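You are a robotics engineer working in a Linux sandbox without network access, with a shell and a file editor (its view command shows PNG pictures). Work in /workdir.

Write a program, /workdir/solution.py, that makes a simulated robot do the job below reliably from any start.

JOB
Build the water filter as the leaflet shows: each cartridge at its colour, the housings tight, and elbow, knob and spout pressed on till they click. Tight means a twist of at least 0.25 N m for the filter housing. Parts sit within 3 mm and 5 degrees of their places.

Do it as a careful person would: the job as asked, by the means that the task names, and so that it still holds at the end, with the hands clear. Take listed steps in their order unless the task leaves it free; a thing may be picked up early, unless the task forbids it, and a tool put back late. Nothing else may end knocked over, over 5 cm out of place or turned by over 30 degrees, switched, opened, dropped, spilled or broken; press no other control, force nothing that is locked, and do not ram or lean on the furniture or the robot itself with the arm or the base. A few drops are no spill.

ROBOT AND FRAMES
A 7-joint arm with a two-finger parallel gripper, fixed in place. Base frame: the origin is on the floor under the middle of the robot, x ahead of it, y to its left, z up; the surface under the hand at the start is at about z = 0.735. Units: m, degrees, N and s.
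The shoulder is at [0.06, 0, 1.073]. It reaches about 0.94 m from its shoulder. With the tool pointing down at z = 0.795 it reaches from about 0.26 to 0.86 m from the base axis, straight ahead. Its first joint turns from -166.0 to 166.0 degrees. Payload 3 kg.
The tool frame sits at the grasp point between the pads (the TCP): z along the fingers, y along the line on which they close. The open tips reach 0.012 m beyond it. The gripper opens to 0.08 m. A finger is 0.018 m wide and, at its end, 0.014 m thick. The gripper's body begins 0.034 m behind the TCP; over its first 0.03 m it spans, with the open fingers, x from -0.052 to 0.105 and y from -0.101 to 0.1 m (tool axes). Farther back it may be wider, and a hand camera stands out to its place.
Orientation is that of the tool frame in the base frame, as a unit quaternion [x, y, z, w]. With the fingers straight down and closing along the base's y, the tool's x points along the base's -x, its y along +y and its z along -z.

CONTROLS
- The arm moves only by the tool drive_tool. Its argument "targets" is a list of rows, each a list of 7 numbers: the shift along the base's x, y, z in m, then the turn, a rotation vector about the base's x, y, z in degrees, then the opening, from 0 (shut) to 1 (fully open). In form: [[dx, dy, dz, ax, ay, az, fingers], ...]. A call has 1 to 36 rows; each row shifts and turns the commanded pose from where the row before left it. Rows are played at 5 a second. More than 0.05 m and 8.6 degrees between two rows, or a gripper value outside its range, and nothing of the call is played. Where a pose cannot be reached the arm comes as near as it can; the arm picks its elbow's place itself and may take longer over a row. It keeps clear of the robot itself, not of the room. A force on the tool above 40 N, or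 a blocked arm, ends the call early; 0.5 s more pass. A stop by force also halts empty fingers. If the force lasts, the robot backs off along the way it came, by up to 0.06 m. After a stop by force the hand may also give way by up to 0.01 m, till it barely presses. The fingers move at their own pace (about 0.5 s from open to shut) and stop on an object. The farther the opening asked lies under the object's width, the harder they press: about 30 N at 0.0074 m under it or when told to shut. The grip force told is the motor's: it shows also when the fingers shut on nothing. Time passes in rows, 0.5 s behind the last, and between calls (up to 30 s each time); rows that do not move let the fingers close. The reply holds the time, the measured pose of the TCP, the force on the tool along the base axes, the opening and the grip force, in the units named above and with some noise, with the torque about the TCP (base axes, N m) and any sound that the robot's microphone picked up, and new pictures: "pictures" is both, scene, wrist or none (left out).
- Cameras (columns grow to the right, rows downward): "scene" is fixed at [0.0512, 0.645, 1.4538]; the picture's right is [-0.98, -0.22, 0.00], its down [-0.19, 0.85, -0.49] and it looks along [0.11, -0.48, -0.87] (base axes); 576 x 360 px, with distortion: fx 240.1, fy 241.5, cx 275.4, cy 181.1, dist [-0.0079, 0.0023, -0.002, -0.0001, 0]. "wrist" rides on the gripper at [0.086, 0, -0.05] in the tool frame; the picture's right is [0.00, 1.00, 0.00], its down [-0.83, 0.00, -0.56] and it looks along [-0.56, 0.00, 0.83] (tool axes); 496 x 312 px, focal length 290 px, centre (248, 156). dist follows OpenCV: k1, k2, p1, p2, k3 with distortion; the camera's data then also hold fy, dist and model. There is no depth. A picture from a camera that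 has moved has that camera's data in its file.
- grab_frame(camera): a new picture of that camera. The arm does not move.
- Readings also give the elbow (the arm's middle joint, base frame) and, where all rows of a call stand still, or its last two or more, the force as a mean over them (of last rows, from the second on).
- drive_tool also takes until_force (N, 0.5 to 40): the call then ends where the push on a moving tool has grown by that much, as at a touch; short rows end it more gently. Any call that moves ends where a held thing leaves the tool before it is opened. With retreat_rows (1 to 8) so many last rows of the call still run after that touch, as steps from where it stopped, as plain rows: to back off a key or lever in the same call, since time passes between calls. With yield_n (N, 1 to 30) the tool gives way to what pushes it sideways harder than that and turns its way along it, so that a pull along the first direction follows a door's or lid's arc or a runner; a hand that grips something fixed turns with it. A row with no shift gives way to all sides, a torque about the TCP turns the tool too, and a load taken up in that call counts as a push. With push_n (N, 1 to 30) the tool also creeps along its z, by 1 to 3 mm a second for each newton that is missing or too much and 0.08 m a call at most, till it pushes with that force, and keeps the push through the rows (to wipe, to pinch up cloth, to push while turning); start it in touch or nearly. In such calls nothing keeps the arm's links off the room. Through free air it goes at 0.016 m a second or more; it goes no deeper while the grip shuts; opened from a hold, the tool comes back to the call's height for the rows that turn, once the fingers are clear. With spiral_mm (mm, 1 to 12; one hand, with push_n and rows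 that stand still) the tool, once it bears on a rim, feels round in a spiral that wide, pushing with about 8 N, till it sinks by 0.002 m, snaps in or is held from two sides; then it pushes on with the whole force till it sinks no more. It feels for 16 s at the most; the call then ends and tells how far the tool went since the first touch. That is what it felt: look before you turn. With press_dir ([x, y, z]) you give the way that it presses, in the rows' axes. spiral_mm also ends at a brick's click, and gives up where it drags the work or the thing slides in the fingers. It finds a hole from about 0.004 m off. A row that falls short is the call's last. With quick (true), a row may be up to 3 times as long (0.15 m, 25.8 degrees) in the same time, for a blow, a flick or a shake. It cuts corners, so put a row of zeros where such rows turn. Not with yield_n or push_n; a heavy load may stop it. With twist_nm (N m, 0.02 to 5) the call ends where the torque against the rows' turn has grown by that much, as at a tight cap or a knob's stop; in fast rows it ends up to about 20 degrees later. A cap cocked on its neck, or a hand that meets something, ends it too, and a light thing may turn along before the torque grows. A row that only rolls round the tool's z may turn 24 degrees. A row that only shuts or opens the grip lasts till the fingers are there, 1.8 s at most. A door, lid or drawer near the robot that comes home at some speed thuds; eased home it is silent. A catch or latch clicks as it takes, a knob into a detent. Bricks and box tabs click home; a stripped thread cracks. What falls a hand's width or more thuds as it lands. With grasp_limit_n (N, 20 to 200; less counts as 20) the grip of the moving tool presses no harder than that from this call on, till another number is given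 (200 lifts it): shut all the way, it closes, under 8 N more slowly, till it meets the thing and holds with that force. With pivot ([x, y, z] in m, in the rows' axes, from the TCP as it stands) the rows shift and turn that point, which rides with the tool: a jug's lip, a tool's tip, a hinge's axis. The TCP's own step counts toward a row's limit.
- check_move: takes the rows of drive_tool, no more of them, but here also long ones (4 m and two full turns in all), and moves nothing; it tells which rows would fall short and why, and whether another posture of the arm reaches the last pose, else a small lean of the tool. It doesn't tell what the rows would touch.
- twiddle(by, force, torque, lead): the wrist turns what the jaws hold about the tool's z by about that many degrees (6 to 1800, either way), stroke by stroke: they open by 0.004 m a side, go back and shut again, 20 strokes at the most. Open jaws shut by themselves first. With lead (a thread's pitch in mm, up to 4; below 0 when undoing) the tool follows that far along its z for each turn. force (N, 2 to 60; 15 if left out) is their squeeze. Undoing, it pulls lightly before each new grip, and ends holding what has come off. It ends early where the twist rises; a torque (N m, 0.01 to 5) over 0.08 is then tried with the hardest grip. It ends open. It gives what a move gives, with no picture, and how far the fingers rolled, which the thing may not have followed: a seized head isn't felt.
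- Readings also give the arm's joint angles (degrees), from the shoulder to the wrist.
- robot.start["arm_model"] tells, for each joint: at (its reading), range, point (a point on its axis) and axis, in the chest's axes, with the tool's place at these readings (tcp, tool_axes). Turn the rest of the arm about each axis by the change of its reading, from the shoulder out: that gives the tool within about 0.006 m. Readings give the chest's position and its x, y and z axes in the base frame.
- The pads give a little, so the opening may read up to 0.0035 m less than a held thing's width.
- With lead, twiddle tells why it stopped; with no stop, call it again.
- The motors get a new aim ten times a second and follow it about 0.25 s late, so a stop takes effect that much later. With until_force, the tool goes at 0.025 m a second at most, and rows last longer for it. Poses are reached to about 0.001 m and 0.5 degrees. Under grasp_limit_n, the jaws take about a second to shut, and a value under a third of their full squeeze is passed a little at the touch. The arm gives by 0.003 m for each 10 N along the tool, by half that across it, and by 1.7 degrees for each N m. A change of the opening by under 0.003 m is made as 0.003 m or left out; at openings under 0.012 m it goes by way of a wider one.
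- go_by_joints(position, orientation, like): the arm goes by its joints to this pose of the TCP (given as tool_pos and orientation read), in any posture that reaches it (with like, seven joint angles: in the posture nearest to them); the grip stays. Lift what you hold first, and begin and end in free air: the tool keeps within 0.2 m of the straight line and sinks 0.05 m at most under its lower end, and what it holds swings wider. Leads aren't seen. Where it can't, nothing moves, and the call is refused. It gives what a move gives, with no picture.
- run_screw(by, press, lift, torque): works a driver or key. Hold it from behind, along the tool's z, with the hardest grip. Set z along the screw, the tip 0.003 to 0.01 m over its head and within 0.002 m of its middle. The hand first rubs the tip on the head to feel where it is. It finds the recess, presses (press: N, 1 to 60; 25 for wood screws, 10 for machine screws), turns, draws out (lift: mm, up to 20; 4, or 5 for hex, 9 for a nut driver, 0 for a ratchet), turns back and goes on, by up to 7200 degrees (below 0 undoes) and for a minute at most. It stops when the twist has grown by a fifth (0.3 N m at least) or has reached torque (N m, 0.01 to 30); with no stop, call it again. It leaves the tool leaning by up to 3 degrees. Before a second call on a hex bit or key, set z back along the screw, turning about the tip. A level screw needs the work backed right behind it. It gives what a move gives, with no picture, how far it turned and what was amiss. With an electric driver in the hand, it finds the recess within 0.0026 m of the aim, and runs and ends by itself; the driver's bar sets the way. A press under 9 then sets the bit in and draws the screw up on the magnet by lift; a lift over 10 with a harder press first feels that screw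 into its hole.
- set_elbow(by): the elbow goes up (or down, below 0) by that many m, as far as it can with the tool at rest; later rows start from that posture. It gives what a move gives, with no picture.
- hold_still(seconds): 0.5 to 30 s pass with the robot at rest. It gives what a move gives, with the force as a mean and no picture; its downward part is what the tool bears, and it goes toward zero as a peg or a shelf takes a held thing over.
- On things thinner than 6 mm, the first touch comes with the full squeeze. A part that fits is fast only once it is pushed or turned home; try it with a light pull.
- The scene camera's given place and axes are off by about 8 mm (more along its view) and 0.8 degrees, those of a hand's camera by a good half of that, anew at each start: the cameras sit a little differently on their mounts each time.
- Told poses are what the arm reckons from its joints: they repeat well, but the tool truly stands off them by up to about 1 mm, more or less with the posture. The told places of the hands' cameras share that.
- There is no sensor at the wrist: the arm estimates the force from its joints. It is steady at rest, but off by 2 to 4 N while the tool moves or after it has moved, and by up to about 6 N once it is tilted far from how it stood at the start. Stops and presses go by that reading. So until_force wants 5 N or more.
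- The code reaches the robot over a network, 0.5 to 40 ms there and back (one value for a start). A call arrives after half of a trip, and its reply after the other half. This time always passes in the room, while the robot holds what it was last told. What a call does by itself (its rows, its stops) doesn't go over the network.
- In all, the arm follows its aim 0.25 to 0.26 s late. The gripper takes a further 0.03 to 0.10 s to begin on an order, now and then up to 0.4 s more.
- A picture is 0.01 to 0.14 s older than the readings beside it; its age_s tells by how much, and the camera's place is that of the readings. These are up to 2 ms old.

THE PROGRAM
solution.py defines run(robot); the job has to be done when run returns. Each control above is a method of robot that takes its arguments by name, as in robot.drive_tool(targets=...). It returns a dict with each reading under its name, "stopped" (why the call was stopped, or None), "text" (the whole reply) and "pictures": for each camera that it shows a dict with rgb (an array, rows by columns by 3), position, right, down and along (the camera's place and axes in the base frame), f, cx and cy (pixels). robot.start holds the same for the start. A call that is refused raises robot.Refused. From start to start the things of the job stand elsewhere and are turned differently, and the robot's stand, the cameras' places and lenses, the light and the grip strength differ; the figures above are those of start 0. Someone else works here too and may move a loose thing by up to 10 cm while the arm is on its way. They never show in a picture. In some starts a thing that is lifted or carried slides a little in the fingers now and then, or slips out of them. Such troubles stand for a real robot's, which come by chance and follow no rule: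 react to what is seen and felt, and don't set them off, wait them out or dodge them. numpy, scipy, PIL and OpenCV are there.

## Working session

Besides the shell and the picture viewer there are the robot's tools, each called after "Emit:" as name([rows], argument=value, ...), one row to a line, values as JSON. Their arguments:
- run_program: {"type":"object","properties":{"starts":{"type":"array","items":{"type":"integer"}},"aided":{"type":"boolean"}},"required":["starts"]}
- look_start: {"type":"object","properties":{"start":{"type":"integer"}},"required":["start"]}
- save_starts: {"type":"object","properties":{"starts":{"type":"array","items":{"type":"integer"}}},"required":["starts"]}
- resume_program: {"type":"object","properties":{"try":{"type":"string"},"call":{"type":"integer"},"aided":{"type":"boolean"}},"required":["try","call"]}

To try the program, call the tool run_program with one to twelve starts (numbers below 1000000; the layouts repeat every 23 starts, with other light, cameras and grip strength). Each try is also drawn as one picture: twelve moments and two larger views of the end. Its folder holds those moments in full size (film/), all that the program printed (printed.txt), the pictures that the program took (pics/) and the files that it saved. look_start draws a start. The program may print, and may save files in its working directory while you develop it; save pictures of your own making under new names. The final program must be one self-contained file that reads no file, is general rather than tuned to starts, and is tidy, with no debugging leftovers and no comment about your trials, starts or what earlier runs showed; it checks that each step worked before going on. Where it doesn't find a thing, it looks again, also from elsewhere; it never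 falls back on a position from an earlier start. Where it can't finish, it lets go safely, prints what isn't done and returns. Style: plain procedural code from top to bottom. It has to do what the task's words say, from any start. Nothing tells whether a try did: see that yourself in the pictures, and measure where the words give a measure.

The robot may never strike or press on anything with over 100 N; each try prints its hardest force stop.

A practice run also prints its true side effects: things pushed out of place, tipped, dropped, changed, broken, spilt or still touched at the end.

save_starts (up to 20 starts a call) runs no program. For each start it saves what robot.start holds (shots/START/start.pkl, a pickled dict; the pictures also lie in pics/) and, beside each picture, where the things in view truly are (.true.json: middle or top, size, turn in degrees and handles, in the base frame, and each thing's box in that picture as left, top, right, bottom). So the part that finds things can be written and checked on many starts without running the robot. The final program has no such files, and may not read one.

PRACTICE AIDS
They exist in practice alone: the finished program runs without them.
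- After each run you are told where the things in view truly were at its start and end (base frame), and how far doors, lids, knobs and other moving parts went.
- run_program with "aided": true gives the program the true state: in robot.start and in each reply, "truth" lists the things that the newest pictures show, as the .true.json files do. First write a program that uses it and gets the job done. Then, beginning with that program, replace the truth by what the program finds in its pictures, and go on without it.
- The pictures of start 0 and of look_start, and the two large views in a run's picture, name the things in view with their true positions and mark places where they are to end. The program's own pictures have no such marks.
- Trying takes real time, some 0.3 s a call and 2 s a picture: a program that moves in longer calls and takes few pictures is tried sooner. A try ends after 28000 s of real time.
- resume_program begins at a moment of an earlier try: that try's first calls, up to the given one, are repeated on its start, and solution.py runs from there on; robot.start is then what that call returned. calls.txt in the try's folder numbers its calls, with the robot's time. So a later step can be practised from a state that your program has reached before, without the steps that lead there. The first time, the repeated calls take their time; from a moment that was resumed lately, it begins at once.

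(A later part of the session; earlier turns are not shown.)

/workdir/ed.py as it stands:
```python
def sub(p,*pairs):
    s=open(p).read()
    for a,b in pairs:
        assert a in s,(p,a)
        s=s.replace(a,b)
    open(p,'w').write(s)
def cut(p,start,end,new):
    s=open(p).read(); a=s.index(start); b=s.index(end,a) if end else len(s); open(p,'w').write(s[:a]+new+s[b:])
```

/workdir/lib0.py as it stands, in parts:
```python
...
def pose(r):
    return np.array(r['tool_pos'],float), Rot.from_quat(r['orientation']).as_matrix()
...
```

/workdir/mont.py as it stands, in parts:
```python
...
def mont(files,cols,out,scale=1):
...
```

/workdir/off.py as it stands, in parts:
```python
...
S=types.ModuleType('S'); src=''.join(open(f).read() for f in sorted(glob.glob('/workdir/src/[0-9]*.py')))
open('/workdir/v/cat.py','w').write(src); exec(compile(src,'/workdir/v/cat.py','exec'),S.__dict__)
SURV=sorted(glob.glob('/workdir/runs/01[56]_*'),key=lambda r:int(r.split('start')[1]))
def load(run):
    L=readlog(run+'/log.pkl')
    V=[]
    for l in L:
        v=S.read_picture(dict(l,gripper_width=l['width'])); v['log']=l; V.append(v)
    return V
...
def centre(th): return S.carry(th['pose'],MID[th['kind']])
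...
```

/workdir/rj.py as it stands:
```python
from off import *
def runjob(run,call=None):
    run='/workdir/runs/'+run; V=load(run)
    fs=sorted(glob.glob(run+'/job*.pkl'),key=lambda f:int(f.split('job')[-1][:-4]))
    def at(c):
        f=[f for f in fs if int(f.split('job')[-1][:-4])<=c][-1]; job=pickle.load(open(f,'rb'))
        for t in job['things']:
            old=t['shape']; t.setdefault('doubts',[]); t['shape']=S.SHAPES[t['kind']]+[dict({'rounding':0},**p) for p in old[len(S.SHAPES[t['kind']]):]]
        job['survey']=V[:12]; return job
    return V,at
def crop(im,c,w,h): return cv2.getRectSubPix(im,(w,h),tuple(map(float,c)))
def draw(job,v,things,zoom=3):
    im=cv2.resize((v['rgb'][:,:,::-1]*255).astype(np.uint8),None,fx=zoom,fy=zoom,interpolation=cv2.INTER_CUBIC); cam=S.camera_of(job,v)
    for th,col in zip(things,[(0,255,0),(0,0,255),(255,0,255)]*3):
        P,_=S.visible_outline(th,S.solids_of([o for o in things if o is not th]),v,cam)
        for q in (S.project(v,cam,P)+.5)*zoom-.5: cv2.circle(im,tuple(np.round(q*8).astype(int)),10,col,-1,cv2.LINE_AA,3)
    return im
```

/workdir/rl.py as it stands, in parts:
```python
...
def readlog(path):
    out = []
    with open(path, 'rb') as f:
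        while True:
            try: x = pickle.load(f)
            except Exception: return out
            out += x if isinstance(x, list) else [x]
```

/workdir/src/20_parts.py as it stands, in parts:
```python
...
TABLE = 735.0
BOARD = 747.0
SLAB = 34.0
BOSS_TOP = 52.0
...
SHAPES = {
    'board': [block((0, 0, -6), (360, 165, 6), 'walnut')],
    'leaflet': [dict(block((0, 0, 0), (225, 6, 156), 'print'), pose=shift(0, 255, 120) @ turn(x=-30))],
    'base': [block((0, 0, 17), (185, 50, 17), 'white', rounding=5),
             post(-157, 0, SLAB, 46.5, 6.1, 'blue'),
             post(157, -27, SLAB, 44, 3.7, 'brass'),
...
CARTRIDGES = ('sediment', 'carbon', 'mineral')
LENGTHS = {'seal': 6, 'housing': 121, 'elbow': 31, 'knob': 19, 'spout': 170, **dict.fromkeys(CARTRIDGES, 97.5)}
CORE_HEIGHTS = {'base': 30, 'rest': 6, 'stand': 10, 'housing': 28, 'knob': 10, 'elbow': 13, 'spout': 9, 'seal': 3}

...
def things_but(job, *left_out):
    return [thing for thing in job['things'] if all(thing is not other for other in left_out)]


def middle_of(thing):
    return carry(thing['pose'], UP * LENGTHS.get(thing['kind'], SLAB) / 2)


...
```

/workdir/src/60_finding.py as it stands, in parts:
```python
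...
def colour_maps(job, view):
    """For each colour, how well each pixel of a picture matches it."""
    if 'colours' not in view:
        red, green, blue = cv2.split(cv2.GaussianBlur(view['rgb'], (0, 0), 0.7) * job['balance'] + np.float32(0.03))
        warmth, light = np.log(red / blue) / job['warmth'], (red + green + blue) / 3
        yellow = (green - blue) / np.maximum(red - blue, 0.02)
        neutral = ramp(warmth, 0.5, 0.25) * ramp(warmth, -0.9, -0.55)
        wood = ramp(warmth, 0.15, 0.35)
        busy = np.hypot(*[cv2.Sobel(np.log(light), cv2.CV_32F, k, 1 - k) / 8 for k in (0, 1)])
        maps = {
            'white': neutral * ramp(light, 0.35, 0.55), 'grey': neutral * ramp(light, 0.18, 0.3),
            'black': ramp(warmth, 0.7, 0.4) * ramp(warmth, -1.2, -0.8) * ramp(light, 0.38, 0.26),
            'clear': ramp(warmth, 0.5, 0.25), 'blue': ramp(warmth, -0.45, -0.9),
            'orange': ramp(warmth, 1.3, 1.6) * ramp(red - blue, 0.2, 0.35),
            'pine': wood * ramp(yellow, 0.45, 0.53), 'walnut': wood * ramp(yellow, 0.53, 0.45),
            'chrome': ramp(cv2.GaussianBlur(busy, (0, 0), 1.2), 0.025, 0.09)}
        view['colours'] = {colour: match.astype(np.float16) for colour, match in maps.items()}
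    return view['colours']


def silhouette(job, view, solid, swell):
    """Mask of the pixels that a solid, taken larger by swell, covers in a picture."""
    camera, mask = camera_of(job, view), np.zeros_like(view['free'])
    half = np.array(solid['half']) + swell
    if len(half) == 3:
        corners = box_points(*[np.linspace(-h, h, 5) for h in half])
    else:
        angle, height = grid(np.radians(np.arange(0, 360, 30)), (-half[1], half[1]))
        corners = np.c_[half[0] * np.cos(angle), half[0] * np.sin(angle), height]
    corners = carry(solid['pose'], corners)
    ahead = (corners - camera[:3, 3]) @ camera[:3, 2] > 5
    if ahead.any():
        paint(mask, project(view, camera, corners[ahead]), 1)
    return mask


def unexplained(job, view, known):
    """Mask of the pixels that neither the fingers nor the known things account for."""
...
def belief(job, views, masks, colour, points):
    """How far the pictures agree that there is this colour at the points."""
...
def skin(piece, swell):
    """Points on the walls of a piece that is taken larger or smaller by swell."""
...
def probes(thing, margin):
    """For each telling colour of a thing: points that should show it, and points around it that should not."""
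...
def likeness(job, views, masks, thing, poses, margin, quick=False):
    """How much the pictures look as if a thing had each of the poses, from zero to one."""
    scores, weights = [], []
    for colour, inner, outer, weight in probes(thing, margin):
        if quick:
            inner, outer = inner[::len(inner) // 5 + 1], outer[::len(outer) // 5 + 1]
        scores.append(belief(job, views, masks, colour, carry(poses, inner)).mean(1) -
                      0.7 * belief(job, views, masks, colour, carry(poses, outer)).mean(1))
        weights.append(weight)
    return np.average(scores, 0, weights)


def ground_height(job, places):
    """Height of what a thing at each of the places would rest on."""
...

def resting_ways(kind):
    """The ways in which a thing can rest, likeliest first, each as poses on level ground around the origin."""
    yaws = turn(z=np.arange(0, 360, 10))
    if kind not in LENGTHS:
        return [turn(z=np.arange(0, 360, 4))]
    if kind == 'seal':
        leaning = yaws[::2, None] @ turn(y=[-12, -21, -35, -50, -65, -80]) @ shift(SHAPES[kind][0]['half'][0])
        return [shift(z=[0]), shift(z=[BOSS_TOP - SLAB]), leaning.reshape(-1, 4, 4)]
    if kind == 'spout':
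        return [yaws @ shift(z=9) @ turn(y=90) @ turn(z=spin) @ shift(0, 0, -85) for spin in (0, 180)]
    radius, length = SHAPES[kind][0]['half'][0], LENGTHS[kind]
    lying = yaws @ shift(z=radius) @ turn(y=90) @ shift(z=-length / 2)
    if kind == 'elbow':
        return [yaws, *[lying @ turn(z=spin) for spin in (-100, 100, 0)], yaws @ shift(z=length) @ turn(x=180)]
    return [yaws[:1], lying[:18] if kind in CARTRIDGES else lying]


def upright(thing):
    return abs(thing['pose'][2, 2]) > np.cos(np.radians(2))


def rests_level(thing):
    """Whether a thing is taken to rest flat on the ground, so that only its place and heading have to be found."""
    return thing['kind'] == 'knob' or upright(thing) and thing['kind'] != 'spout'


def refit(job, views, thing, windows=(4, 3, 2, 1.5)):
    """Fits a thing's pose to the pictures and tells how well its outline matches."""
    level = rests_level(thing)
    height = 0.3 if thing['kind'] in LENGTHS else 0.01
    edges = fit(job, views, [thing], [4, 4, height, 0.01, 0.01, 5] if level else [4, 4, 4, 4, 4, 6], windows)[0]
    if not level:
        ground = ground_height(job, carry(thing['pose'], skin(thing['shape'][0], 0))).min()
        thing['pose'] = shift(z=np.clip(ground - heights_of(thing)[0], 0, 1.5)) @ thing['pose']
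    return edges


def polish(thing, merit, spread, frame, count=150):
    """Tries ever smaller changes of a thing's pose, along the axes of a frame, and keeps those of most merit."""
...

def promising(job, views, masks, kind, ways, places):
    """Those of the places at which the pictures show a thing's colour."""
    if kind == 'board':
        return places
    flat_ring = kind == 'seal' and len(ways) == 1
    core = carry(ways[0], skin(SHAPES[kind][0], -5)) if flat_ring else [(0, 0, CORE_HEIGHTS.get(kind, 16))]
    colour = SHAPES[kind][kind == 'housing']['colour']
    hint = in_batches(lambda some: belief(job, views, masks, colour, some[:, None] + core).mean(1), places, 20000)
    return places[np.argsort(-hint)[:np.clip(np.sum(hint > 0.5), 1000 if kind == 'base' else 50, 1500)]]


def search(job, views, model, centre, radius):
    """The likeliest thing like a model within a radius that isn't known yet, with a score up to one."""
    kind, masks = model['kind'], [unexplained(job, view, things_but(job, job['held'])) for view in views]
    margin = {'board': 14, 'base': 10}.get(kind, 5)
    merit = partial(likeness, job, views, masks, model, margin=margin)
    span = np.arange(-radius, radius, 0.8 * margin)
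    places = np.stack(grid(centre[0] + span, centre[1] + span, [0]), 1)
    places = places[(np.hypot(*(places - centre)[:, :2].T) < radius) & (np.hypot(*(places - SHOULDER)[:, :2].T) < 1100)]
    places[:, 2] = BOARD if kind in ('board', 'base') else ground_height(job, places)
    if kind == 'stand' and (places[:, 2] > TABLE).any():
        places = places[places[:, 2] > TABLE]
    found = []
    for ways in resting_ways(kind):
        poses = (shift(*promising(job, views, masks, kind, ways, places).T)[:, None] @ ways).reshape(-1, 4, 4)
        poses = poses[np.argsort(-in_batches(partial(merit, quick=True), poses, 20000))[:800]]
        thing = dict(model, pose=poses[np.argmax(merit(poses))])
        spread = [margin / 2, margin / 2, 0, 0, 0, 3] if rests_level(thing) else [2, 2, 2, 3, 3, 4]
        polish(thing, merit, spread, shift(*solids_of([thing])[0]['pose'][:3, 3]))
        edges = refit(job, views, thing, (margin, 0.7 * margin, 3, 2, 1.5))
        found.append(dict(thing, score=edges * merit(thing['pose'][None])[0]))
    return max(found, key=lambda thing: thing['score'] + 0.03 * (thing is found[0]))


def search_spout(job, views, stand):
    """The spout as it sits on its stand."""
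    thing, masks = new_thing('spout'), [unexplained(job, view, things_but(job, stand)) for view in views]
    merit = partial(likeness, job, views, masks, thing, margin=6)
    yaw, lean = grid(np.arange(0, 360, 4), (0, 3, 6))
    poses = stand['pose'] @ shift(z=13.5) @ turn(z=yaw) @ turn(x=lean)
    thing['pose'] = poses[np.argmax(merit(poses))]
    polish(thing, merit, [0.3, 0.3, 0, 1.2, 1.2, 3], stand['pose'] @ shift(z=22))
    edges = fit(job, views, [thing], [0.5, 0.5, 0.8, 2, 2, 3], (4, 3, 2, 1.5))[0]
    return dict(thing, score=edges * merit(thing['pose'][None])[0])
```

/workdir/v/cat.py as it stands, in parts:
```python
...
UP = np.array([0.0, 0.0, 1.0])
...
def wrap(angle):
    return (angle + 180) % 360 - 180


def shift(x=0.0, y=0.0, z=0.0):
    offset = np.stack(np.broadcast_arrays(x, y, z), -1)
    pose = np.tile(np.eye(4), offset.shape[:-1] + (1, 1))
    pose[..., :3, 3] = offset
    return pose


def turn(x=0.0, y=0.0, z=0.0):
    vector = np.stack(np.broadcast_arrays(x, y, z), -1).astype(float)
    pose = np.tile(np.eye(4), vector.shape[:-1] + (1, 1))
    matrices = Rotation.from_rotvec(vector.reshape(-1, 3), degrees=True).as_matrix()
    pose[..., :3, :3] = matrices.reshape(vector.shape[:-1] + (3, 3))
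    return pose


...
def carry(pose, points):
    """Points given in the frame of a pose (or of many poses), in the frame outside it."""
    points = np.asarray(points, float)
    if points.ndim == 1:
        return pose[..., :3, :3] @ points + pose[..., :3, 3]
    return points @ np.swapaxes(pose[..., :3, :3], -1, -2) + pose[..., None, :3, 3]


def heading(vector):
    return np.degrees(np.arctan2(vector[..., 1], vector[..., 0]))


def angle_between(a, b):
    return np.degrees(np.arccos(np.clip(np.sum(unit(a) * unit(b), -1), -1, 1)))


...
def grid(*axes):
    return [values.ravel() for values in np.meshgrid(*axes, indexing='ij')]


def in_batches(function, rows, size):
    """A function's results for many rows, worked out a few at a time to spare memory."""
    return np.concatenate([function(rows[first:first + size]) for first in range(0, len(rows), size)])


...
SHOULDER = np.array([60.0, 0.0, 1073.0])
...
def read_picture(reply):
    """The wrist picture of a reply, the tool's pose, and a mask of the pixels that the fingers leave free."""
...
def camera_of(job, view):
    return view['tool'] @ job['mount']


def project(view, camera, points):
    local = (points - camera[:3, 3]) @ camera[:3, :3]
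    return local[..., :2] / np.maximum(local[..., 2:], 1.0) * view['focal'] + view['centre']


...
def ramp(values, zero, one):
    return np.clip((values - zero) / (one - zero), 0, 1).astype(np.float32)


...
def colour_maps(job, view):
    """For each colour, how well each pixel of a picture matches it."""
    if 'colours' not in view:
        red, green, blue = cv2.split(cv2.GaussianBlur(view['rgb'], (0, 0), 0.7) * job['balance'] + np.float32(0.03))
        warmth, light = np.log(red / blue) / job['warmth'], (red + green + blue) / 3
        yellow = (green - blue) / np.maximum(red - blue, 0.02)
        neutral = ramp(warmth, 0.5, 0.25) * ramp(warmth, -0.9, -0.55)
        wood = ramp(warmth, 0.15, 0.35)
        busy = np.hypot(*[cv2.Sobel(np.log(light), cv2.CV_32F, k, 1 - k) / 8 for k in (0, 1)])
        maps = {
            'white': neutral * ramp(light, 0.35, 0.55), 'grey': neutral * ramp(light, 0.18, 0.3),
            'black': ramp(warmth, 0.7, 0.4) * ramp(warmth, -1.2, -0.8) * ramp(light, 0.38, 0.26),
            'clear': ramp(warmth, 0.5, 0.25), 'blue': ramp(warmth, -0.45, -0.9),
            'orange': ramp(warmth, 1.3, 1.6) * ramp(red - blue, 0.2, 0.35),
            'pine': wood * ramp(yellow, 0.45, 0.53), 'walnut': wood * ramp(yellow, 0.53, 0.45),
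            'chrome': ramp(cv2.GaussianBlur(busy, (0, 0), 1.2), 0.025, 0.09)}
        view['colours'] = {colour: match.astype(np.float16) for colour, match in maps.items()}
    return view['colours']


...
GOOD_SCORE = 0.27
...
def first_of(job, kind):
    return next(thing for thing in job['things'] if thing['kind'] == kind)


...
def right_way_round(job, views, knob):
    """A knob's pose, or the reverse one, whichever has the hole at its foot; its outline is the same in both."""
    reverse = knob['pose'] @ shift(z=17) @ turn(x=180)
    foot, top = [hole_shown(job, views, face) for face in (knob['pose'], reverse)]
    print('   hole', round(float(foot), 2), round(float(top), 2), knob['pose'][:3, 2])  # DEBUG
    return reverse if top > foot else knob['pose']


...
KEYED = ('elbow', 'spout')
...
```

View /workdir/v/a.png

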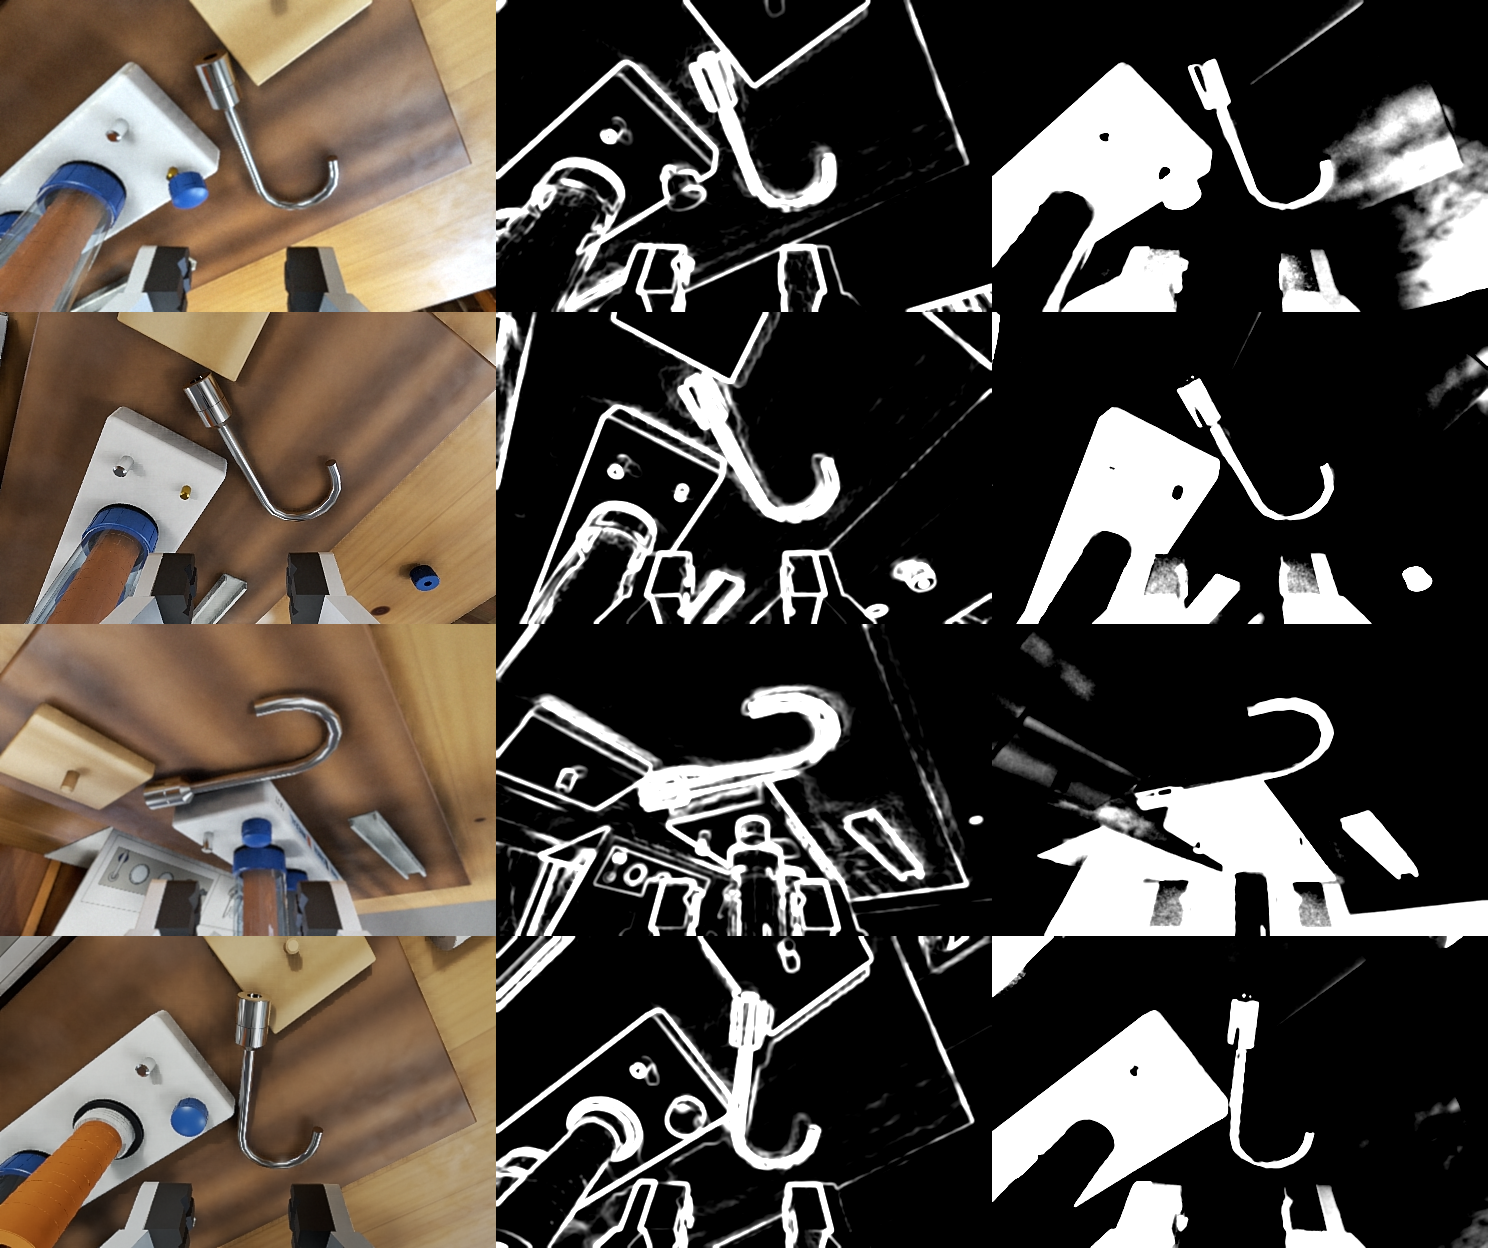

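```bash
cd /workdir && cat > mkset.py <<'EOF'
# collects (job, views, truth) cases for find_again of fallen parts
from t14 import *
import re
NAME={'spout':'spout','knob':'tap knob','elbow':'inlet elbow'}
cases=[]
for run in sys.argv[2:]:
    run=run.split('/')[-1]; L=readlog(f'runs/{run}/log.pkl'); calls=sorted(int(f.split('job')[-1][:-4]) for f in glob.glob(f'runs/{run}/job*.pkl'))
    txt=open(f'runs/{run}/out.txt').read()
    for kind,name in NAME.items():
        drops=[int(m) for m in re.findall(rf'!! dropped {kind} (\d+)',txt)]
        seen=set(); n=0
        for k in range(len(L)-2):
            if not drops or L[k]['call']<drops[0] or n>=(3 if kind=='spout' else 4): continue
            T=[[t for t in l['truth'] if t['name']==name] for l in L[k:k+3]]
            if not all(T) or L[k+2]['call']-L[k]['call']>6 or min(l['width'] for l in L[k:k+3])<.012: continue
            c=np.array(T[0][0]['centre'])*1000
            if np.linalg.norm(np.array(T[2][0]['centre'])*1000-c)>1 or c[2]>800 or (kind!='spout' and T[0][0]['tilt']<3): continue
            job=pickle.load(open(f"runs/{run}/job{max(x for x in calls if x<=L[k]['call'])}.pkl",'rb'))
            V=[S.read_picture(dict(l,gripper_width=l['width'])) for l in L[k:k+3]]
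            d=[np.linalg.norm(S.camera_of(job,v)[:3,3]-c) for v in V]; off=[np.linalg.norm(S.project(v,S.camera_of(job,v),c)-v['centre']) for v in V]
            key=(tuple(np.round(c/8)),max(d)>400)
            if max(d)>560 or max(off)>130 or key in seen: continue
            seen.add(key); n+=1
            cases.append(dict(run=run,k=k,kind=kind,job=job,logs=L[k:k+3],truth=T[0][0],d=max(d)))
            print(run,k,kind,c.round(),T[0][0]['tilt'],round(max(d)))
pickle.dump(cases,open(sys.argv[1],'wb'))
EOF
python3 mkset.py v/fallen.pkl runs/034_*
```

```text
034_start0 364 spout [758. 291. 763.] 98 399
034_start0 374 spout [692. 272. 756.] 93 262
034_start0 380 spout [679. 249. 756.] 93 257
034_start0 332 knob [686. 256. 760.] 86 431
034_start0 335 knob [686. 256. 760.] 86 393
034_start10 174 elbow [604. 179. 759.] 90 159
034_start10 181 elbow [616. 132. 747.] 90 183
034_start10 190 elbow [567.  36. 747.] 90 170
034_start10 199 elbow [619.  83. 747.] 90 207
034_start12 376 spout [729. 244. 756.] 93 423
034_start12 379 spout [729. 244. 756.] 93 394
034_start12 386 spout [759. 275. 756.] 93 504
034_start12 236 knob [700. 315. 795.] 29 200
034_start12 249 knob [700. 315. 795.] 29 462
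034_start12 197 elbow [427. 574. 759.] 90 410
034_start12 201 elbow [427. 574. 759.] 90 174
034_start14 631 spout [854. 122. 756.] 93 339
034_start18 339 knob [514. 419. 760.] 86 394
034_start18 345 knob [514. 419. 760.] 86 446
034_start18 352 knob [552. 380. 760.] 90 338
034_start18 364 knob [598.   8. 748.] 89 182
034_start18 304 elbow [634. 193. 763.] 180 188
034_start18 318 elbow [604.  98. 747.] 90 212
034_start19 272 spout [803. 257. 769.] 68 387
034_start19 282 spout [803. 257. 769.] 68 493
034_start19 207 elbow [608. 277. 760.] 90 186
034_start19 213 elbow [582. 109. 747.] 90 174
034_start19 223 elbow [575.   0. 747.] 90 477
034_start19 226 elbow [575.   0. 747.] 90 172
034_start20 552 spout [776. 164. 756.] 93 431
034_start20 554 spout [776. 164. 756.] 93 396
034_start20 565 spout [751. 153. 756.] 93 264
034_start20 346 knob [692. 181. 760.] 85 237
034_start20 353 knob [628.  36. 748.] 85 192
034_start20 363 knob [524.  47. 744.] 180 204
034_start20 364 knob [524.  47. 744.] 180 423
034_start20 312 elbow [ 659. -121.  751.] 180 177
034_start20 318 elbow [598.   1. 747.] 90 175
034_start22 275 spout [714. 238. 756.] 93 423
034_start22 277 spout [714. 238. 756.] 93 399
034_start22 288 spout [668. 188. 755.] 93 260
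034_start22 184 elbow [631. 203. 764.] 3 178
034_start22 185 elbow [631. 203. 764.] 3 408
034_start22 225 elbow [661.  24. 747.] 90 456
034_start22 230 elbow [661.  24. 747.] 90 173
034_start3 219 knob [ 627. -293.  756.] 180 236
034_start3 220 knob [ 627. -293.  756.] 180 429
034_start3 232 knob [ 611. -306.  756.] 180 169
034_start3 233 knob [ 611. -306.  756.] 180 420
034_start3 157 elbow [ 455. -271.  747.] 90 213
034_start3 166 elbow [ 388. -386.  747.] 90 174
034_start3 181 elbow [ 531. -117.  759.] 90 398
034_start3 182 elbow [ 531. -117.  759.] 90 456
034_start5 572 spout [771. 215. 756.] 93 425
034_start5 575 spout [771. 215. 756.] 93 399
034_start5 583 spout [796. 243. 756.] 93 257
034_start5 353 knob [725. 254. 756.] 180 242
034_start5 354 knob [725. 254. 756.] 180 432
034_start5 378 knob [673. 128. 756.] 180 174
034_start5 379 knob [673. 128. 756.] 180 426
034_start5 197 elbow [617. 205. 759.] 90 193
034_start5 210 elbow [626. 203. 762.] 54 185
034_start5 211 elbow [626. 203. 762.] 54 425
034_start7 247 spout [756. 232. 756.] 93 489
034_start7 251 spout [756. 232. 756.] 93 365
034_start7 258 spout [731. 207. 756.] 93 281
```

```bash
cd /workdir && cat > /tmp/e1.py <<'EOF'
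from ed import *
cut('src/60_finding.py','def resting_ways(kind):','def upright(thing):','''def on_ground(kind, poses):
    """Poses of a part, moved up or down till it just touches level ground at the origin."""
    points = np.vstack([skin(piece, 0) for piece in SHAPES[kind]])
    return shift(z=-carry(poses, points)[..., 2].min(-1)) @ poses


def tipped(kind, tilt, spins=(0,)):
    """Poses of a part that is spun about its axis and tipped over in any direction, with its middle over the origin."""
    yaw, spin = grid(np.arange(0, 360, 10 if len(spins) == 1 else 20), spins)
    return on_ground(kind, turn(z=yaw) @ turn(y=tilt) @ turn(z=spin) @ shift(z=-LENGTHS[kind] / 2))


def resting_ways(kind):
    """The ways in which a thing can rest, likeliest first, each as poses on level ground around the origin."""
    yaws = turn(z=np.arange(0, 360, 10))
    if kind not in LENGTHS:
        return [turn(z=np.arange(0, 360, 4))]
    if kind == 'seal':
        leaning = yaws[::2, None] @ turn(y=[-12, -21, -35, -50, -65, -80]) @ shift(SHAPES[kind][0]['half'][0])
        return [shift(z=[0]), shift(z=[BOSS_TOP - SLAB]), leaning.reshape(-1, 4, 4)]
    if kind == 'spout':
        return [tipped(kind, 93.3, [spin]) for spin in (2.3, 177.7)]
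    lying, upturned = tipped(kind, 90), yaws @ shift(z=LENGTHS[kind]) @ turn(x=180)
    if kind == 'elbow':
        return [yaws, tipped(kind, 90, [-100]), tipped(kind, 90, [100]), lying, tipped(kind, 54, [180]), upturned]
    return [yaws[:1], lying[:18] if kind in CARTRIDGES else lying] + [upturned[:1]] * (kind == 'knob')


def propped_ways(kind):
    """Further ways, in which a part that has fallen may lean on something."""
    if kind not in LENGTHS or kind == 'seal':
        return []
    tilts = (30, 55, 75) if kind in CARTRIDGES else (30, 55, 75, 105, 125, 150)
    return [tipped(kind, tilt, np.arange(0, 360, 40) if kind in KEYED else [0]) for tilt in tilts]


''')
cut('src/60_finding.py','def rests_level(thing):','def refit(','''def rests_level(thing):
    """Whether a thing is taken to rest flat on the ground, so that only its place and heading have to be found."""
    return upright(thing) and thing['kind'] != 'spout' or thing['kind'] == 'knob' and abs(thing['pose'][2, 2]) < 0.01


''')
cut('src/60_finding.py','def promising(','def search_spout(','''def promising(job, views, masks, kind, ways, places):
    """Those of the places at which the pictures show a thing's colour."""
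    if kind == 'board':
        return places
    core = [(0, 0, CORE_HEIGHTS.get(kind, 16))]
    if kind == 'seal' and len(ways) == 1:
        core = carry(ways[0], skin(SHAPES[kind][0], -5))
    elif kind != 'seal' and ways[0, 2, 2] < 0.99:
        core = carry(ways[0], [UP * LENGTHS[kind] / 2])
    colour = SHAPES[kind][kind == 'housing']['colour']
    hint = in_batches(lambda some: belief(job, views, masks, colour, some[:, None] + core).mean(1), places, 20000)
    return places[np.argsort(-hint)[:np.clip(np.sum(hint > 0.5), 1000 if kind == 'base' else 50, 1500)]]


def search(job, views, model, centre, radius):
    """The likeliest thing like a model within a radius that isn't known yet, with a score up to one."""
    kind, masks = model['kind'], [unexplained(job, view, things_but(job, job['held'])) for view in views]
    margin = {'board': 14, 'base': 10}.get(kind, 5)
    merit = partial(likeness, job, views, masks, model, margin=margin)
    span = np.arange(-radius, radius, 0.8 * margin)
    places = np.stack(grid(centre[0] + span, centre[1] + span, [0]), 1)
    places = places[(np.hypot(*(places - centre)[:, :2].T) < radius) & (np.hypot(*(places - SHOULDER)[:, :2].T) < 1100)]
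    places[:, 2] = BOARD if kind in ('board', 'base') else ground_height(job, places)
    if kind == 'stand' and (places[:, 2] > TABLE).any():
        places = places[places[:, 2] > TABLE]
    found, usual = [], resting_ways(kind)
    for ways in usual + propped_ways(kind):
        if any(thing['score'] > GOOD_SCORE for thing in found) and len(found) == len(usual):
            break
        poses = (shift(*promising(job, views, masks, kind, ways, places).T)[:, None] @ ways).reshape(-1, 4, 4)
        poses = poses[np.argsort(-in_batches(partial(merit, quick=True), poses, 20000))[:800]]
        thing = dict(model, pose=poses[np.argmax(merit(poses))])
        spread = [margin / 2, margin / 2, 0, 0, 0, 3] if rests_level(thing) else [2, 2, 2, 3, 3, 4]
        polish(thing, merit, spread, shift(*middle_of(thing)))
        edges = refit(job, views, thing, (margin, 0.7 * margin, 3, 2, 1.5))
        found.append(dict(thing, score=edges * merit(thing['pose'][None])[0] - 0.03 * (len(found) >= len(usual))))
    return max(found, key=lambda thing: thing['score'] + 0.03 * (thing is found[0]))


''')
sub('src/20_parts.py',("'elbow': 13, 'spout': 9, 'seal': 3}","'elbow': 13, 'seal': 3}"))
EOF
PYTHONPATH=. python3 /tmp/e1.py && cat > t16.py <<'EOF'
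from t14 import *
C=pickle.load(open('v/fallen.pkl','rb')); ims=[]
def prep(c):
    job=pickle.loads(pickle.dumps(c['job'])); job['held']=None
    for t in job['things']:
        old=t['shape']; t['shape']=S.SHAPES[t['kind']]+old[len(S.SHAPES[t['kind']]):]
    V=[S.read_picture(dict(l,gripper_width=l['width'])) for l in c['logs']]
    th=S.first_of(job,c['kind']); tc=np.array(c['truth']['centre'])*1000
    return job,V,th,tc
if __name__=='__main__':
  for i,c in enumerate(C):
    if c['kind'] not in sys.argv[1]: continue
    job,V,th,tc=prep(c); t0=time.process_time()
    f=S.search(dict(job,things=S.things_but(job,th)),V,th,tc+[20,-15,0],90 if c['kind']=='spout' else 60)
    if c['kind']=='knob': f['pose']=S.right_way_round(job,V,f)
    print(i,c['run'],c['k'],c['kind'],'d',round(c['d']),'score',round(float(f['score']),2),'err',(centre(f)-tc).round(1),'tilt',round(S.angle_between(f['pose'][:3,2],S.UP)),c['truth']['tilt'],f'{time.process_time()-t0:.1f}s')
EOF
python3 t16.py spout,knob,elbow | grep -v hole
```

```text
0 034_start0 364 spout d 399 score 0.27 err [-0.6 -0.1 -0. ] tilt 98 98 1.9s
1 034_start0 374 spout d 262 score 0.26 err [-1.5  1.6  1.8] tilt 93 93 1.8s
2 034_start0 380 spout d 257 score 0.26 err [0.1 0.3 2.6] tilt 93 93 1.6s
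3 034_start0 332 knob d 431 score 0.53 err [-0.  -0.8  0.5] tilt 90 86 0.3s
4 034_start0 335 knob d 393 score 0.55 err [ 0.2 -0.9  0.6] tilt 90 86 0.3s
5 034_start10 174 elbow d 159 score 0.42 err [ 0.6 -0.3  0.7] tilt 90 90 0.8s
6 034_start10 181 elbow d 183 score 0.39 err [ 0.6 -1.   0.7] tilt 93 90 0.8s
7 034_start10 190 elbow d 170 score 0.43 err [ 0.4 -0.6  0.1] tilt 88 90 0.8s
8 034_start10 199 elbow d 207 score 0.38 err [-0.2 -1.   0.3] tilt 89 90 0.8s
9 034_start12 376 spout d 423 score 0.24 err [-2.3 -0.5  4.9] tilt 96 93 1.9s
10 034_start12 379 spout d 394 score 0.27 err [-0.9 -0.7  0.8] tilt 93 93 2.1s
11 034_start12 386 spout d 504 score 0.28 err [-1.5 -1.   1.2] tilt 94 93 0.5s
12 034_start12 236 knob d 200 score 0.41 err [-0.3 -1.1  0.7] tilt 29 29 0.9s
13 034_start12 249 knob d 462 score 0.36 err [-0.4 -0.7  0.4] tilt 32 29 0.8s
14 034_start12 197 elbow d 410 score 0.5 err [ 0.7 -1.5  0.8] tilt 94 90 0.9s
15 034_start12 201 elbow d 174 score 0.41 err [ 0.8 -1.   0.4] tilt 93 90 0.9s
16 034_start14 631 spout d 339 score 0.25 err [-0.3  6.1  4.2] tilt 89 93 1.9s
17 034_start18 339 knob d 394 score 0.49 err [ 0.6 -0.7  0.3] tilt 90 86 0.3s
18 034_start18 345 knob d 446 score 0.59 err [ 0.  -0.6  0.4] tilt 90 86 0.3s
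19 034_start18 352 knob d 338 score 0.49 err [ 0.5 -0.7  0.4] tilt 90 90 0.3s
20 034_start18 364 knob d 182 score 0.55 err [-0.4 -0.6  0.7] tilt 90 89 0.3s
21 034_start18 304 elbow d 188 score 0.47 err [-0.  -0.1 -0. ] tilt 180 180 0.8s
22 034_start18 318 elbow d 212 score 0.51 err [-0.4  0.1  0. ] tilt 89 90 0.8s
23 034_start19 272 spout d 387 score 0.19 err [ 0.9 -1.3  8.1] tilt 75 68 2.1s
24 034_start19 282 spout d 493 score 0.21 err [69.2 20.3 50.1] tilt 152 68 1.8s
25 034_start19 207 elbow d 186 score 0.51 err [-0.   0.8  0. ] tilt 89 90 0.8s
26 034_start19 213 elbow d 174 score 0.48 err [ 0.1  1.1 -0.1] tilt 88 90 0.7s
27 034_start19 223 elbow d 477 score 0.42 err [ 0.5  0.8 -0.4] tilt 90 90 0.7s
28 034_start19 226 elbow d 172 score 0.49 err [ 0.4  0.9 -0. ] tilt 89 90 0.8s
29 034_start20 552 spout d 431 score 0.24 err [ 1.8  0.4 -0.6] tilt 94 93 1.7s
30 034_start20 554 spout d 396 score 0.29 err [1.6 1.9 1.6] tilt 93 93 0.4s
31 034_start20 565 spout d 264 score 0.3 err [1.2 1.1 0.5] tilt 93 93 0.4s
32 034_start20 346 knob d 237 score 0.41 err [0.5 0.1 0.7] tilt 90 85 0.3s
33 034_start20 353 knob d 192 score 0.45 err [0.2 0.8 0.8] tilt 90 85 0.3s
34 034_start20 363 knob d 204 score 0.42 err [1.2 0.7 0.9] tilt 180 180 0.3s
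35 034_start20 364 knob d 423 score 0.44 err [1.3 0.6 0.7] tilt 180 180 0.2s
36 034_start20 312 elbow d 177 score 0.43 err [ 0.4  0.5 -0. ] tilt 180 180 0.7s
37 034_start20 318 elbow d 175 score 0.47 err [0.2 0.4 0. ] tilt 92 90 0.7s
38 034_start22 275 spout d 423 score 0.21 err [-3.4  5.1 -1. ] tilt 90 93 1.7s
39 034_start22 277 spout d 399 score 0.23 err [ 1.7  6.2 -4.4] tilt 95 93 1.9s
40 034_start22 288 spout d 260 score 0.26 err [0.4 0.9 1.6] tilt 92 93 1.5s
41 034_start22 184 elbow d 178 score 0.22 err [-0.1 -1.3 -0.4] tilt 0 3 1.7s
42 034_start22 185 elbow d 408 score 0.19 err [-8.  -0.9 -0.4] tilt 0 3 1.7s
43 034_start22 225 elbow d 456 score 0.52 err [ 0.5 -0.5 -0.1] tilt 90 90 0.7s
44 034_start22 230 elbow d 173 score 0.48 err [ 0.7 -0.4  0. ] tilt 91 90 0.7s
45 034_start3 219 knob d 236 score 0.43 err [-0.3 -0.2  1. ] tilt 180 180 0.3s
46 034_start3 220 knob d 429 score 0.44 err [-0.2 -0.3  0.7] tilt 180 180 0.3s
47 034_start3 232 knob d 169 score 0.47 err [0.2 0.3 1.1] tilt 180 180 0.3s
48 034_start3 233 knob d 420 score 0.46 err [0.3 0.5 1. ] tilt 180 180 0.3s
49 034_start3 157 elbow d 213 score 0.43 err [ 0.4 -0.8  0. ] tilt 90 90 0.7s
50 034_start3 166 elbow d 174 score 0.39 err [-0.  -0.5  0.3] tilt 92 90 0.7s
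51 034_start3 181 elbow d 398 score 0.4 err [-0.7 -0.1 -0. ] tilt 89 90 0.8s
52 034_start3 182 elbow d 456 score 0.41 err [-0.6  0.   0.3] tilt 91 90 0.8s
53 034_start5 572 spout d 425 score 0.23 err [-3.2  0.6 -3.2] tilt 88 93 1.8s
54 034_start5 575 spout d 399 score 0.24 err [-1.5 -2.4  3.1] tilt 93 93 2.0s
55 034_start5 583 spout d 257 score 0.24 err [-3.1 -2.1  1.3] tilt 94 93 1.8s
56 034_start5 353 knob d 242 score 0.42 err [ 0.5 -1.3  1.1] tilt 180 180 0.3s
57 034_start5 354 knob d 432 score 0.41 err [ 0.6 -1.4  0.8] tilt 180 180 0.3s
58 034_start5 378 knob d 174 score 0.34 err [ 0.5 -0.6  1. ] tilt 180 180 0.3s
59 034_start5 379 knob d 426 score 0.37 err [ 0.6 -0.7  0.8] tilt 180 180 0.3s
60 034_start5 197 elbow d 193 score 0.45 err [ 0.3 -0.6  0.1] tilt 92 90 0.8s
61 034_start5 210 elbow d 185 score 0.35 err [ 0.3 -1.   0.4] tilt 54 54 0.7s
62 034_start5 211 elbow d 425 score 0.33 err [ 0.2 -0.9  0.8] tilt 54 54 0.8s
63 034_start7 247 spout d 489 score 0.26 err [-0.3  1.6  1.7] tilt 91 93 1.8s
64 034_start7 251 spout d 365 score 0.25 err [ 0.8 -0.3  0.5] tilt 92 93 1.6s
65 034_start7 258 spout d 281 score 0.21 err [0.8 0.1 2.2] tilt 92 93 1.4s
```

```bash
cd /workdir && cat > t17.py <<'EOF'
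from t16 import *
import itertools
src0=open('v/cat.py').read()
def variant(*reps):
    s=src0
    for a,b in reps:
        assert a in s,a; s=s.replace(a,b)
    exec(compile(s,'x','exec'),S.__dict__)
CH="'chrome': ramp(cv2.GaussianBlur(busy, (0, 0), 1.2), 0.025, 0.09)}"
def ch(w,sig): return (CH,f"'chrome': ramp(cv2.GaussianBlur(busy, (0, 0), 1.2), 0.025, 0.09) * ({1-w} + {w} * ramp(cv2.GaussianBlur(ramp(warmth, 0.6, 0.3), (0, 0), {sig}), 0, 0.5))}}")
LV=("or thing['kind'] == 'knob' and abs(thing['pose'][2, 2]) < 0.01","or thing['kind'] == 'knob' and abs(thing['pose'][2, 2]) < 0.01 or thing['kind']=='spout' and abs(thing['pose'][2,2]+0.05756)<1e-3")
def run(name):
    R=[]
    for i,c in enumerate(C):
        if c['kind']!='spout': continue
        job,V,th,tc=prep(c)
        f=S.search(dict(job,things=S.things_but(job,th)),V,th,tc+[20,-15,0],90)
        R.append((f['score'],np.linalg.norm(centre(f)-tc),abs(S.angle_between(f['pose'][:3,2],S.UP)-c['truth']['tilt'])))
    R=np.array(R); print(name,'score',np.sort(R[:,0])[[0,3,10,-1]],'err',R[:,1].round(0),'tilt',R[:,2].round(0),flush=True)
if __name__=='__main__':
    for name,reps in (('w.6 s1',[ch(.6,1)]),('w1 s1',[ch(1,1)]),('w.6 level',[ch(.6,1),LV])):
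        variant(*reps); run(name)
EOF
python3 t17.py
```

```text
w.6 s1 score [0.2  0.24 0.3  0.36] err [1. 3. 1. 5. 2. 2. 1. 5. 6. 2. 3. 2. 6. 3. 2. 3. 3. 2. 1. 1. 2.] tilt [0. 0. 0. 3. 0. 1. 2. 4. 1. 1. 0. 0. 3. 0. 0. 1. 1. 1. 2. 2. 2.]
w1 s1 score [0.16 0.28 0.32 0.41] err [ 1.  3.  2.  3.  1.  2.  1.  3. 55.  2.  3.  2.  2.  3.  2.  3.  3.  2.  1.  1.  1.] tilt [ 0.  0.  0.  0.  0.  1.  2.  0. 18.  1.  0.  0.  0.  0.  1.  1.  1.  1.  2.  1.  2.]
w.6 level score [0.2  0.25 0.28 0.36] err [6. 1. 1. 2. 2. 2. 1. 5. 6. 2. 2. 2. 2. 1. 2. 3. 2. 2. 2. 1. 1.] tilt [7. 0. 0. 0. 0. 0. 0. 5. 1. 0. 0. 0. 0. 0. 0. 0. 0. 0. 0. 0. 0.]
```

```bash
cd /workdir && cat > mkset2.py <<'EOF'
from t14 import *
import re
cases=[]
for run in sorted(glob.glob('runs/03[34]_*')):
    txt=open(run+'/out.txt').read(); m=re.search(r"\[(\d+) p(\d+)\] \('spout'",txt)
    if not m: continue
    L=readlog(run+'/log.pkl'); k=int(m[2]); job=pickle.load(open(f'{run}/job{m[1]}.pkl','rb'))
    T=[t for l in L[k-3:k] for t in l['truth'] if t['name']=='spout']
    if T: cases.append(dict(run=run,k=k,kind='spout',job=job,logs=L[k-3:k],truth=T[-1],survey=L[:12],t0=[t for l in L[:12] for t in l['truth'] if t['name']=='spout'][0]))
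pickle.dump(cases,open('v/standing.pkl','wb')); print(len(cases))
EOF
python3 mkset2.py; cat > t18.py <<'EOF'
from t17 import *
C2=pickle.load(open('v/standing.pkl','rb'))
def run2(name):
    R=[]
    for c in C2:
        job,V,th,tc=prep(c); o=dict(job,things=S.things_but(job,th))
        f=S.search_spout(o,V,S.first_of(job,'stand'))
        R.append((f['score'],np.linalg.norm(centre(f)-tc),abs(S.wrap(S.heading(f['pose'][:3,0])-c['truth']['yaw']))))
    R=np.array(R); print(name,'score',np.sort(R[:,0])[[0,3,10,-1]],'err',R[:,1].round(0),R[:,1].mean().round(2),'yaw',R[:,2].round(0),flush=True)
for name,reps in (('old',[]),('w.5',[ch(.5,1.5)]),('w.8 s1',[ch(.8,1)]),('w.8 s2',[ch(.8,2)])):
    variant(*reps); run2(name)
    if reps: run(name)
EOF
python3 t18.py
```

```text
21
old score [0.22 0.25 0.35 0.41] err [1. 2. 1. 1. 1. 1. 3. 0. 1. 1. 1. 2. 3. 2. 3. 2. 1. 1. 1. 2. 2.] 1.46 yaw [4. 0. 0. 0. 0. 0. 1. 1. 0. 0. 1. 3. 1. 0. 5. 2. 0. 1. 0. 3. 1.]
w.5 score [0.16 0.22 0.32 0.36] err [3. 4. 1. 1. 1. 2. 3. 0. 1. 1. 1. 2. 2. 2. 1. 2. 1. 1. 1. 2. 3.] 1.66 yaw [0. 4. 0. 0. 0. 3. 0. 1. 0. 1. 1. 3. 0. 2. 0. 2. 0. 0. 0. 3. 4.]
w.5 score [0.19 0.24 0.29 0.35] err [1. 3. 2. 5. 1. 2. 1. 8. 2. 2. 3. 2. 4. 3. 2. 3. 3. 2. 1. 1. 1.] tilt [0. 0. 0. 3. 0. 1. 0. 7. 1. 1. 0. 0. 3. 0. 0. 1. 1. 1. 2. 2. 2.]
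w.8 s1 score [0.17 0.23 0.29 0.33] err [2. 4. 1. 1. 1. 1. 2. 1. 1. 1. 0. 1. 2. 3. 1. 3. 1. 1. 1. 3. 3.] 1.53 yaw [2. 4. 0. 0. 0. 4. 0. 1. 0. 0. 0. 1. 4. 3. 0. 2. 0. 0. 0. 3. 4.]
w.8 s1 score [0.21 0.28 0.31 0.39] err [1. 3. 2. 3. 2. 2. 0. 3. 6. 2. 3. 2. 2. 3. 2. 3. 3. 2. 1. 1. 2.] tilt [0. 0. 0. 1. 0. 1. 1. 0. 1. 1. 0. 0. 0. 0. 0. 1. 1. 1. 2. 2. 2.]
w.8 s2 score [0.17 0.23 0.3  0.34] err [2. 4. 1. 1. 1. 1. 2. 5. 1. 1. 0. 1. 2. 2. 1. 2. 1. 1. 1. 3. 3.] 1.7 yaw [1. 3. 0. 0. 0. 4. 0. 2. 0. 0. 0. 1. 4. 2. 0. 2. 0. 0. 0. 3. 4.]
w.8 s2 score [0.18 0.27 0.31 0.38] err [ 1.  2.  1.  3.  2.  2.  1.  3. 10.  2.  3.  2.  2.  0.  2.  3.  3.  2.  1.  1.  1.] tilt [0. 0. 0. 1. 0. 1. 2. 0. 4. 1. 0. 0. 0. 0. 0. 1. 1. 1. 2. 2. 2.]
```

```bash
cd /workdir && cat > /tmp/e2.py <<'EOF'
from ed import *
sub('src/60_finding.py',
("""        busy = np.hypot(*[cv2.Sobel(np.log(light), cv2.CV_32F, k, 1 - k) / 8 for k in (0, 1)])
""","""        slope = np.hypot(*[cv2.Sobel(np.log(light), cv2.CV_32F, k, 1 - k) / 8 for k in (0, 1)])
        busy = ramp(cv2.GaussianBlur(slope, (0, 0), 1.2), 0.025, 0.09)
        pale = ramp(cv2.GaussianBlur(ramp(warmth, 0.6, 0.3), (0, 0), 1), 0, 0.5)
"""),
("""            'chrome': ramp(cv2.GaussianBlur(busy, (0, 0), 1.2), 0.025, 0.09)}""","""            'chrome': busy, 'gleam': busy * (0.2 + 0.8 * pale)}"""),
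("""def silhouette(""",'''def shown_as(colour, pose):
    """Chrome mirrors the room while it stands, and the white ceiling once it lies."""
    return 'gleam' if colour == 'chrome' and pose[2, 2] < 0.9 else colour


def silhouette('''),
("""    for colour, inner, outer, weight in probes(thing, margin):
""","""    for colour, inner, outer, weight in probes(thing, margin):
        colour = shown_as(colour, poses[0])
"""),
("""    colour = SHAPES[kind][kind == 'housing']['colour']""","""    colour = shown_as(SHAPES[kind][kind == 'housing']['colour'], ways[0])"""),
("tipped(kind, 93.3, [spin])","tipped(kind, FLAT_TILTS[kind], [spin])"),
("""    tilts = (30, 55, 75) if kind in CARTRIDGES else (30, 55, 75, 105, 125, 150)
    return [tipped(kind, tilt, np.arange(0, 360, 40) if kind in KEYED else [0]) for tilt in tilts]""",
"""    tilts = (30, 55, 75) if kind in CARTRIDGES else (30, 55, 75, 88, 102, 125, 150)
    return [tipped(kind, tilt, np.arange(0, 360, 36) if kind in KEYED else [0]) for tilt in tilts]"""),
("""    return upright(thing) and thing['kind'] != 'spout' or thing['kind'] == 'knob' and abs(thing['pose'][2, 2]) < 0.01""",
"""    flat = abs(angle_between(thing['pose'][:3, 2], UP) - FLAT_TILTS.get(thing['kind'], np.inf)) < 0.1
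    return flat or upright(thing) and thing['kind'] != 'spout'"""),
("""        if any(thing['score'] > GOOD_SCORE for thing in found) and len(found) == len(usual):""",
"""        if len(found) == len(usual) and kind != 'spout' and any(thing['score'] > GOOD_SCORE for thing in found):"""),
)
sub('src/20_parts.py',("CORE_HEIGHTS =","FLAT_TILTS = {'knob': 90.0, 'spout': 93.3}\nCORE_HEIGHTS ="))
EOF
PYTHONPATH=. python3 /tmp/e2.py && python3 t16.py spout
```

```text
0 034_start0 364 spout d 399 score 0.29 err [-2.8 -0.2  1.9] tilt 103 98 1.8s
1 034_start0 374 spout d 262 score 0.32 err [1.1 0.5 0.2] tilt 93 93 1.8s
2 034_start0 380 spout d 257 score 0.32 err [ 1.2 -0.4 -0.3] tilt 93 93 1.7s
9 034_start12 376 spout d 423 score 0.27 err [-1.7 -1.6  4.3] tilt 96 93 1.8s
10 034_start12 379 spout d 394 score 0.3 err [-0.9 -0.9  0.9] tilt 93 93 1.8s
11 034_start12 386 spout d 504 score 0.29 err [-1.6 -1.1  0.5] tilt 93 93 1.8s
16 034_start14 631 spout d 339 score 0.38 err [-0.3  0.4  0.3] tilt 93 93 1.7s
23 034_start19 272 spout d 387 score 0.14 err [43.5 22.4 34.9] tilt 69 68 2.0s
24 034_start19 282 spout d 493 score 0.13 err [-14.   17.5  41.8] tilt 128 68 1.9s
29 034_start20 552 spout d 431 score 0.31 err [1.9 0.7 0.9] tilt 93 93 1.8s
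30 034_start20 554 spout d 396 score 0.35 err [1.6 1.9 1.8] tilt 93 93 1.9s
31 034_start20 565 spout d 264 score 0.36 err [1.3 1.1 0.2] tilt 93 93 1.7s
38 034_start22 275 spout d 423 score 0.3 err [-0.7 -0.3  1.3] tilt 93 93 1.8s
39 034_start22 277 spout d 399 score 0.32 err [-0.1 -0.1  0.7] tilt 93 93 1.9s
40 034_start22 288 spout d 260 score 0.32 err [0.3 0.1 1.5] tilt 93 93 1.6s
53 034_start5 572 spout d 425 score 0.31 err [-1.8 -2.4  1. ] tilt 93 93 1.9s
54 034_start5 575 spout d 399 score 0.29 err [-0.9 -2.   1. ] tilt 93 93 2.0s
55 034_start5 583 spout d 257 score 0.29 err [-1.5 -1.1  0.8] tilt 93 93 1.7s
63 034_start7 247 spout d 489 score 0.36 err [ 1.3 -1.2  1.2] tilt 93 93 1.6s
64 034_start7 251 spout d 365 score 0.27 err [ 0.6 -0.1  0.7] tilt 93 93 1.6s
65 034_start7 258 spout d 281 score 0.24 err [-0.3  0.5 -0.1] tilt 93 93 1.5s
```

```bash
cd /workdir && cat > t19.py <<'EOF'
from t16 import *
from rj import draw
ims=[]
for i in map(int,sys.argv[1:]):
    c=C[i]; job,V,th,tc=prep(c); f=S.search(dict(job,things=S.things_but(job,th)),V,th,tc+[20,-15,0],90)
    for v in V:
        im=draw(job,v,[f],2); q=S.project(v,S.camera_of(job,v),tc)*2; ims.append(cv2.getRectSubPix(im,(400,300),tuple(map(float,q))))
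mont(ims,3,'v/a.png')
EOF
python3 t19.py 23 24 41
```

```text
(no output)
```

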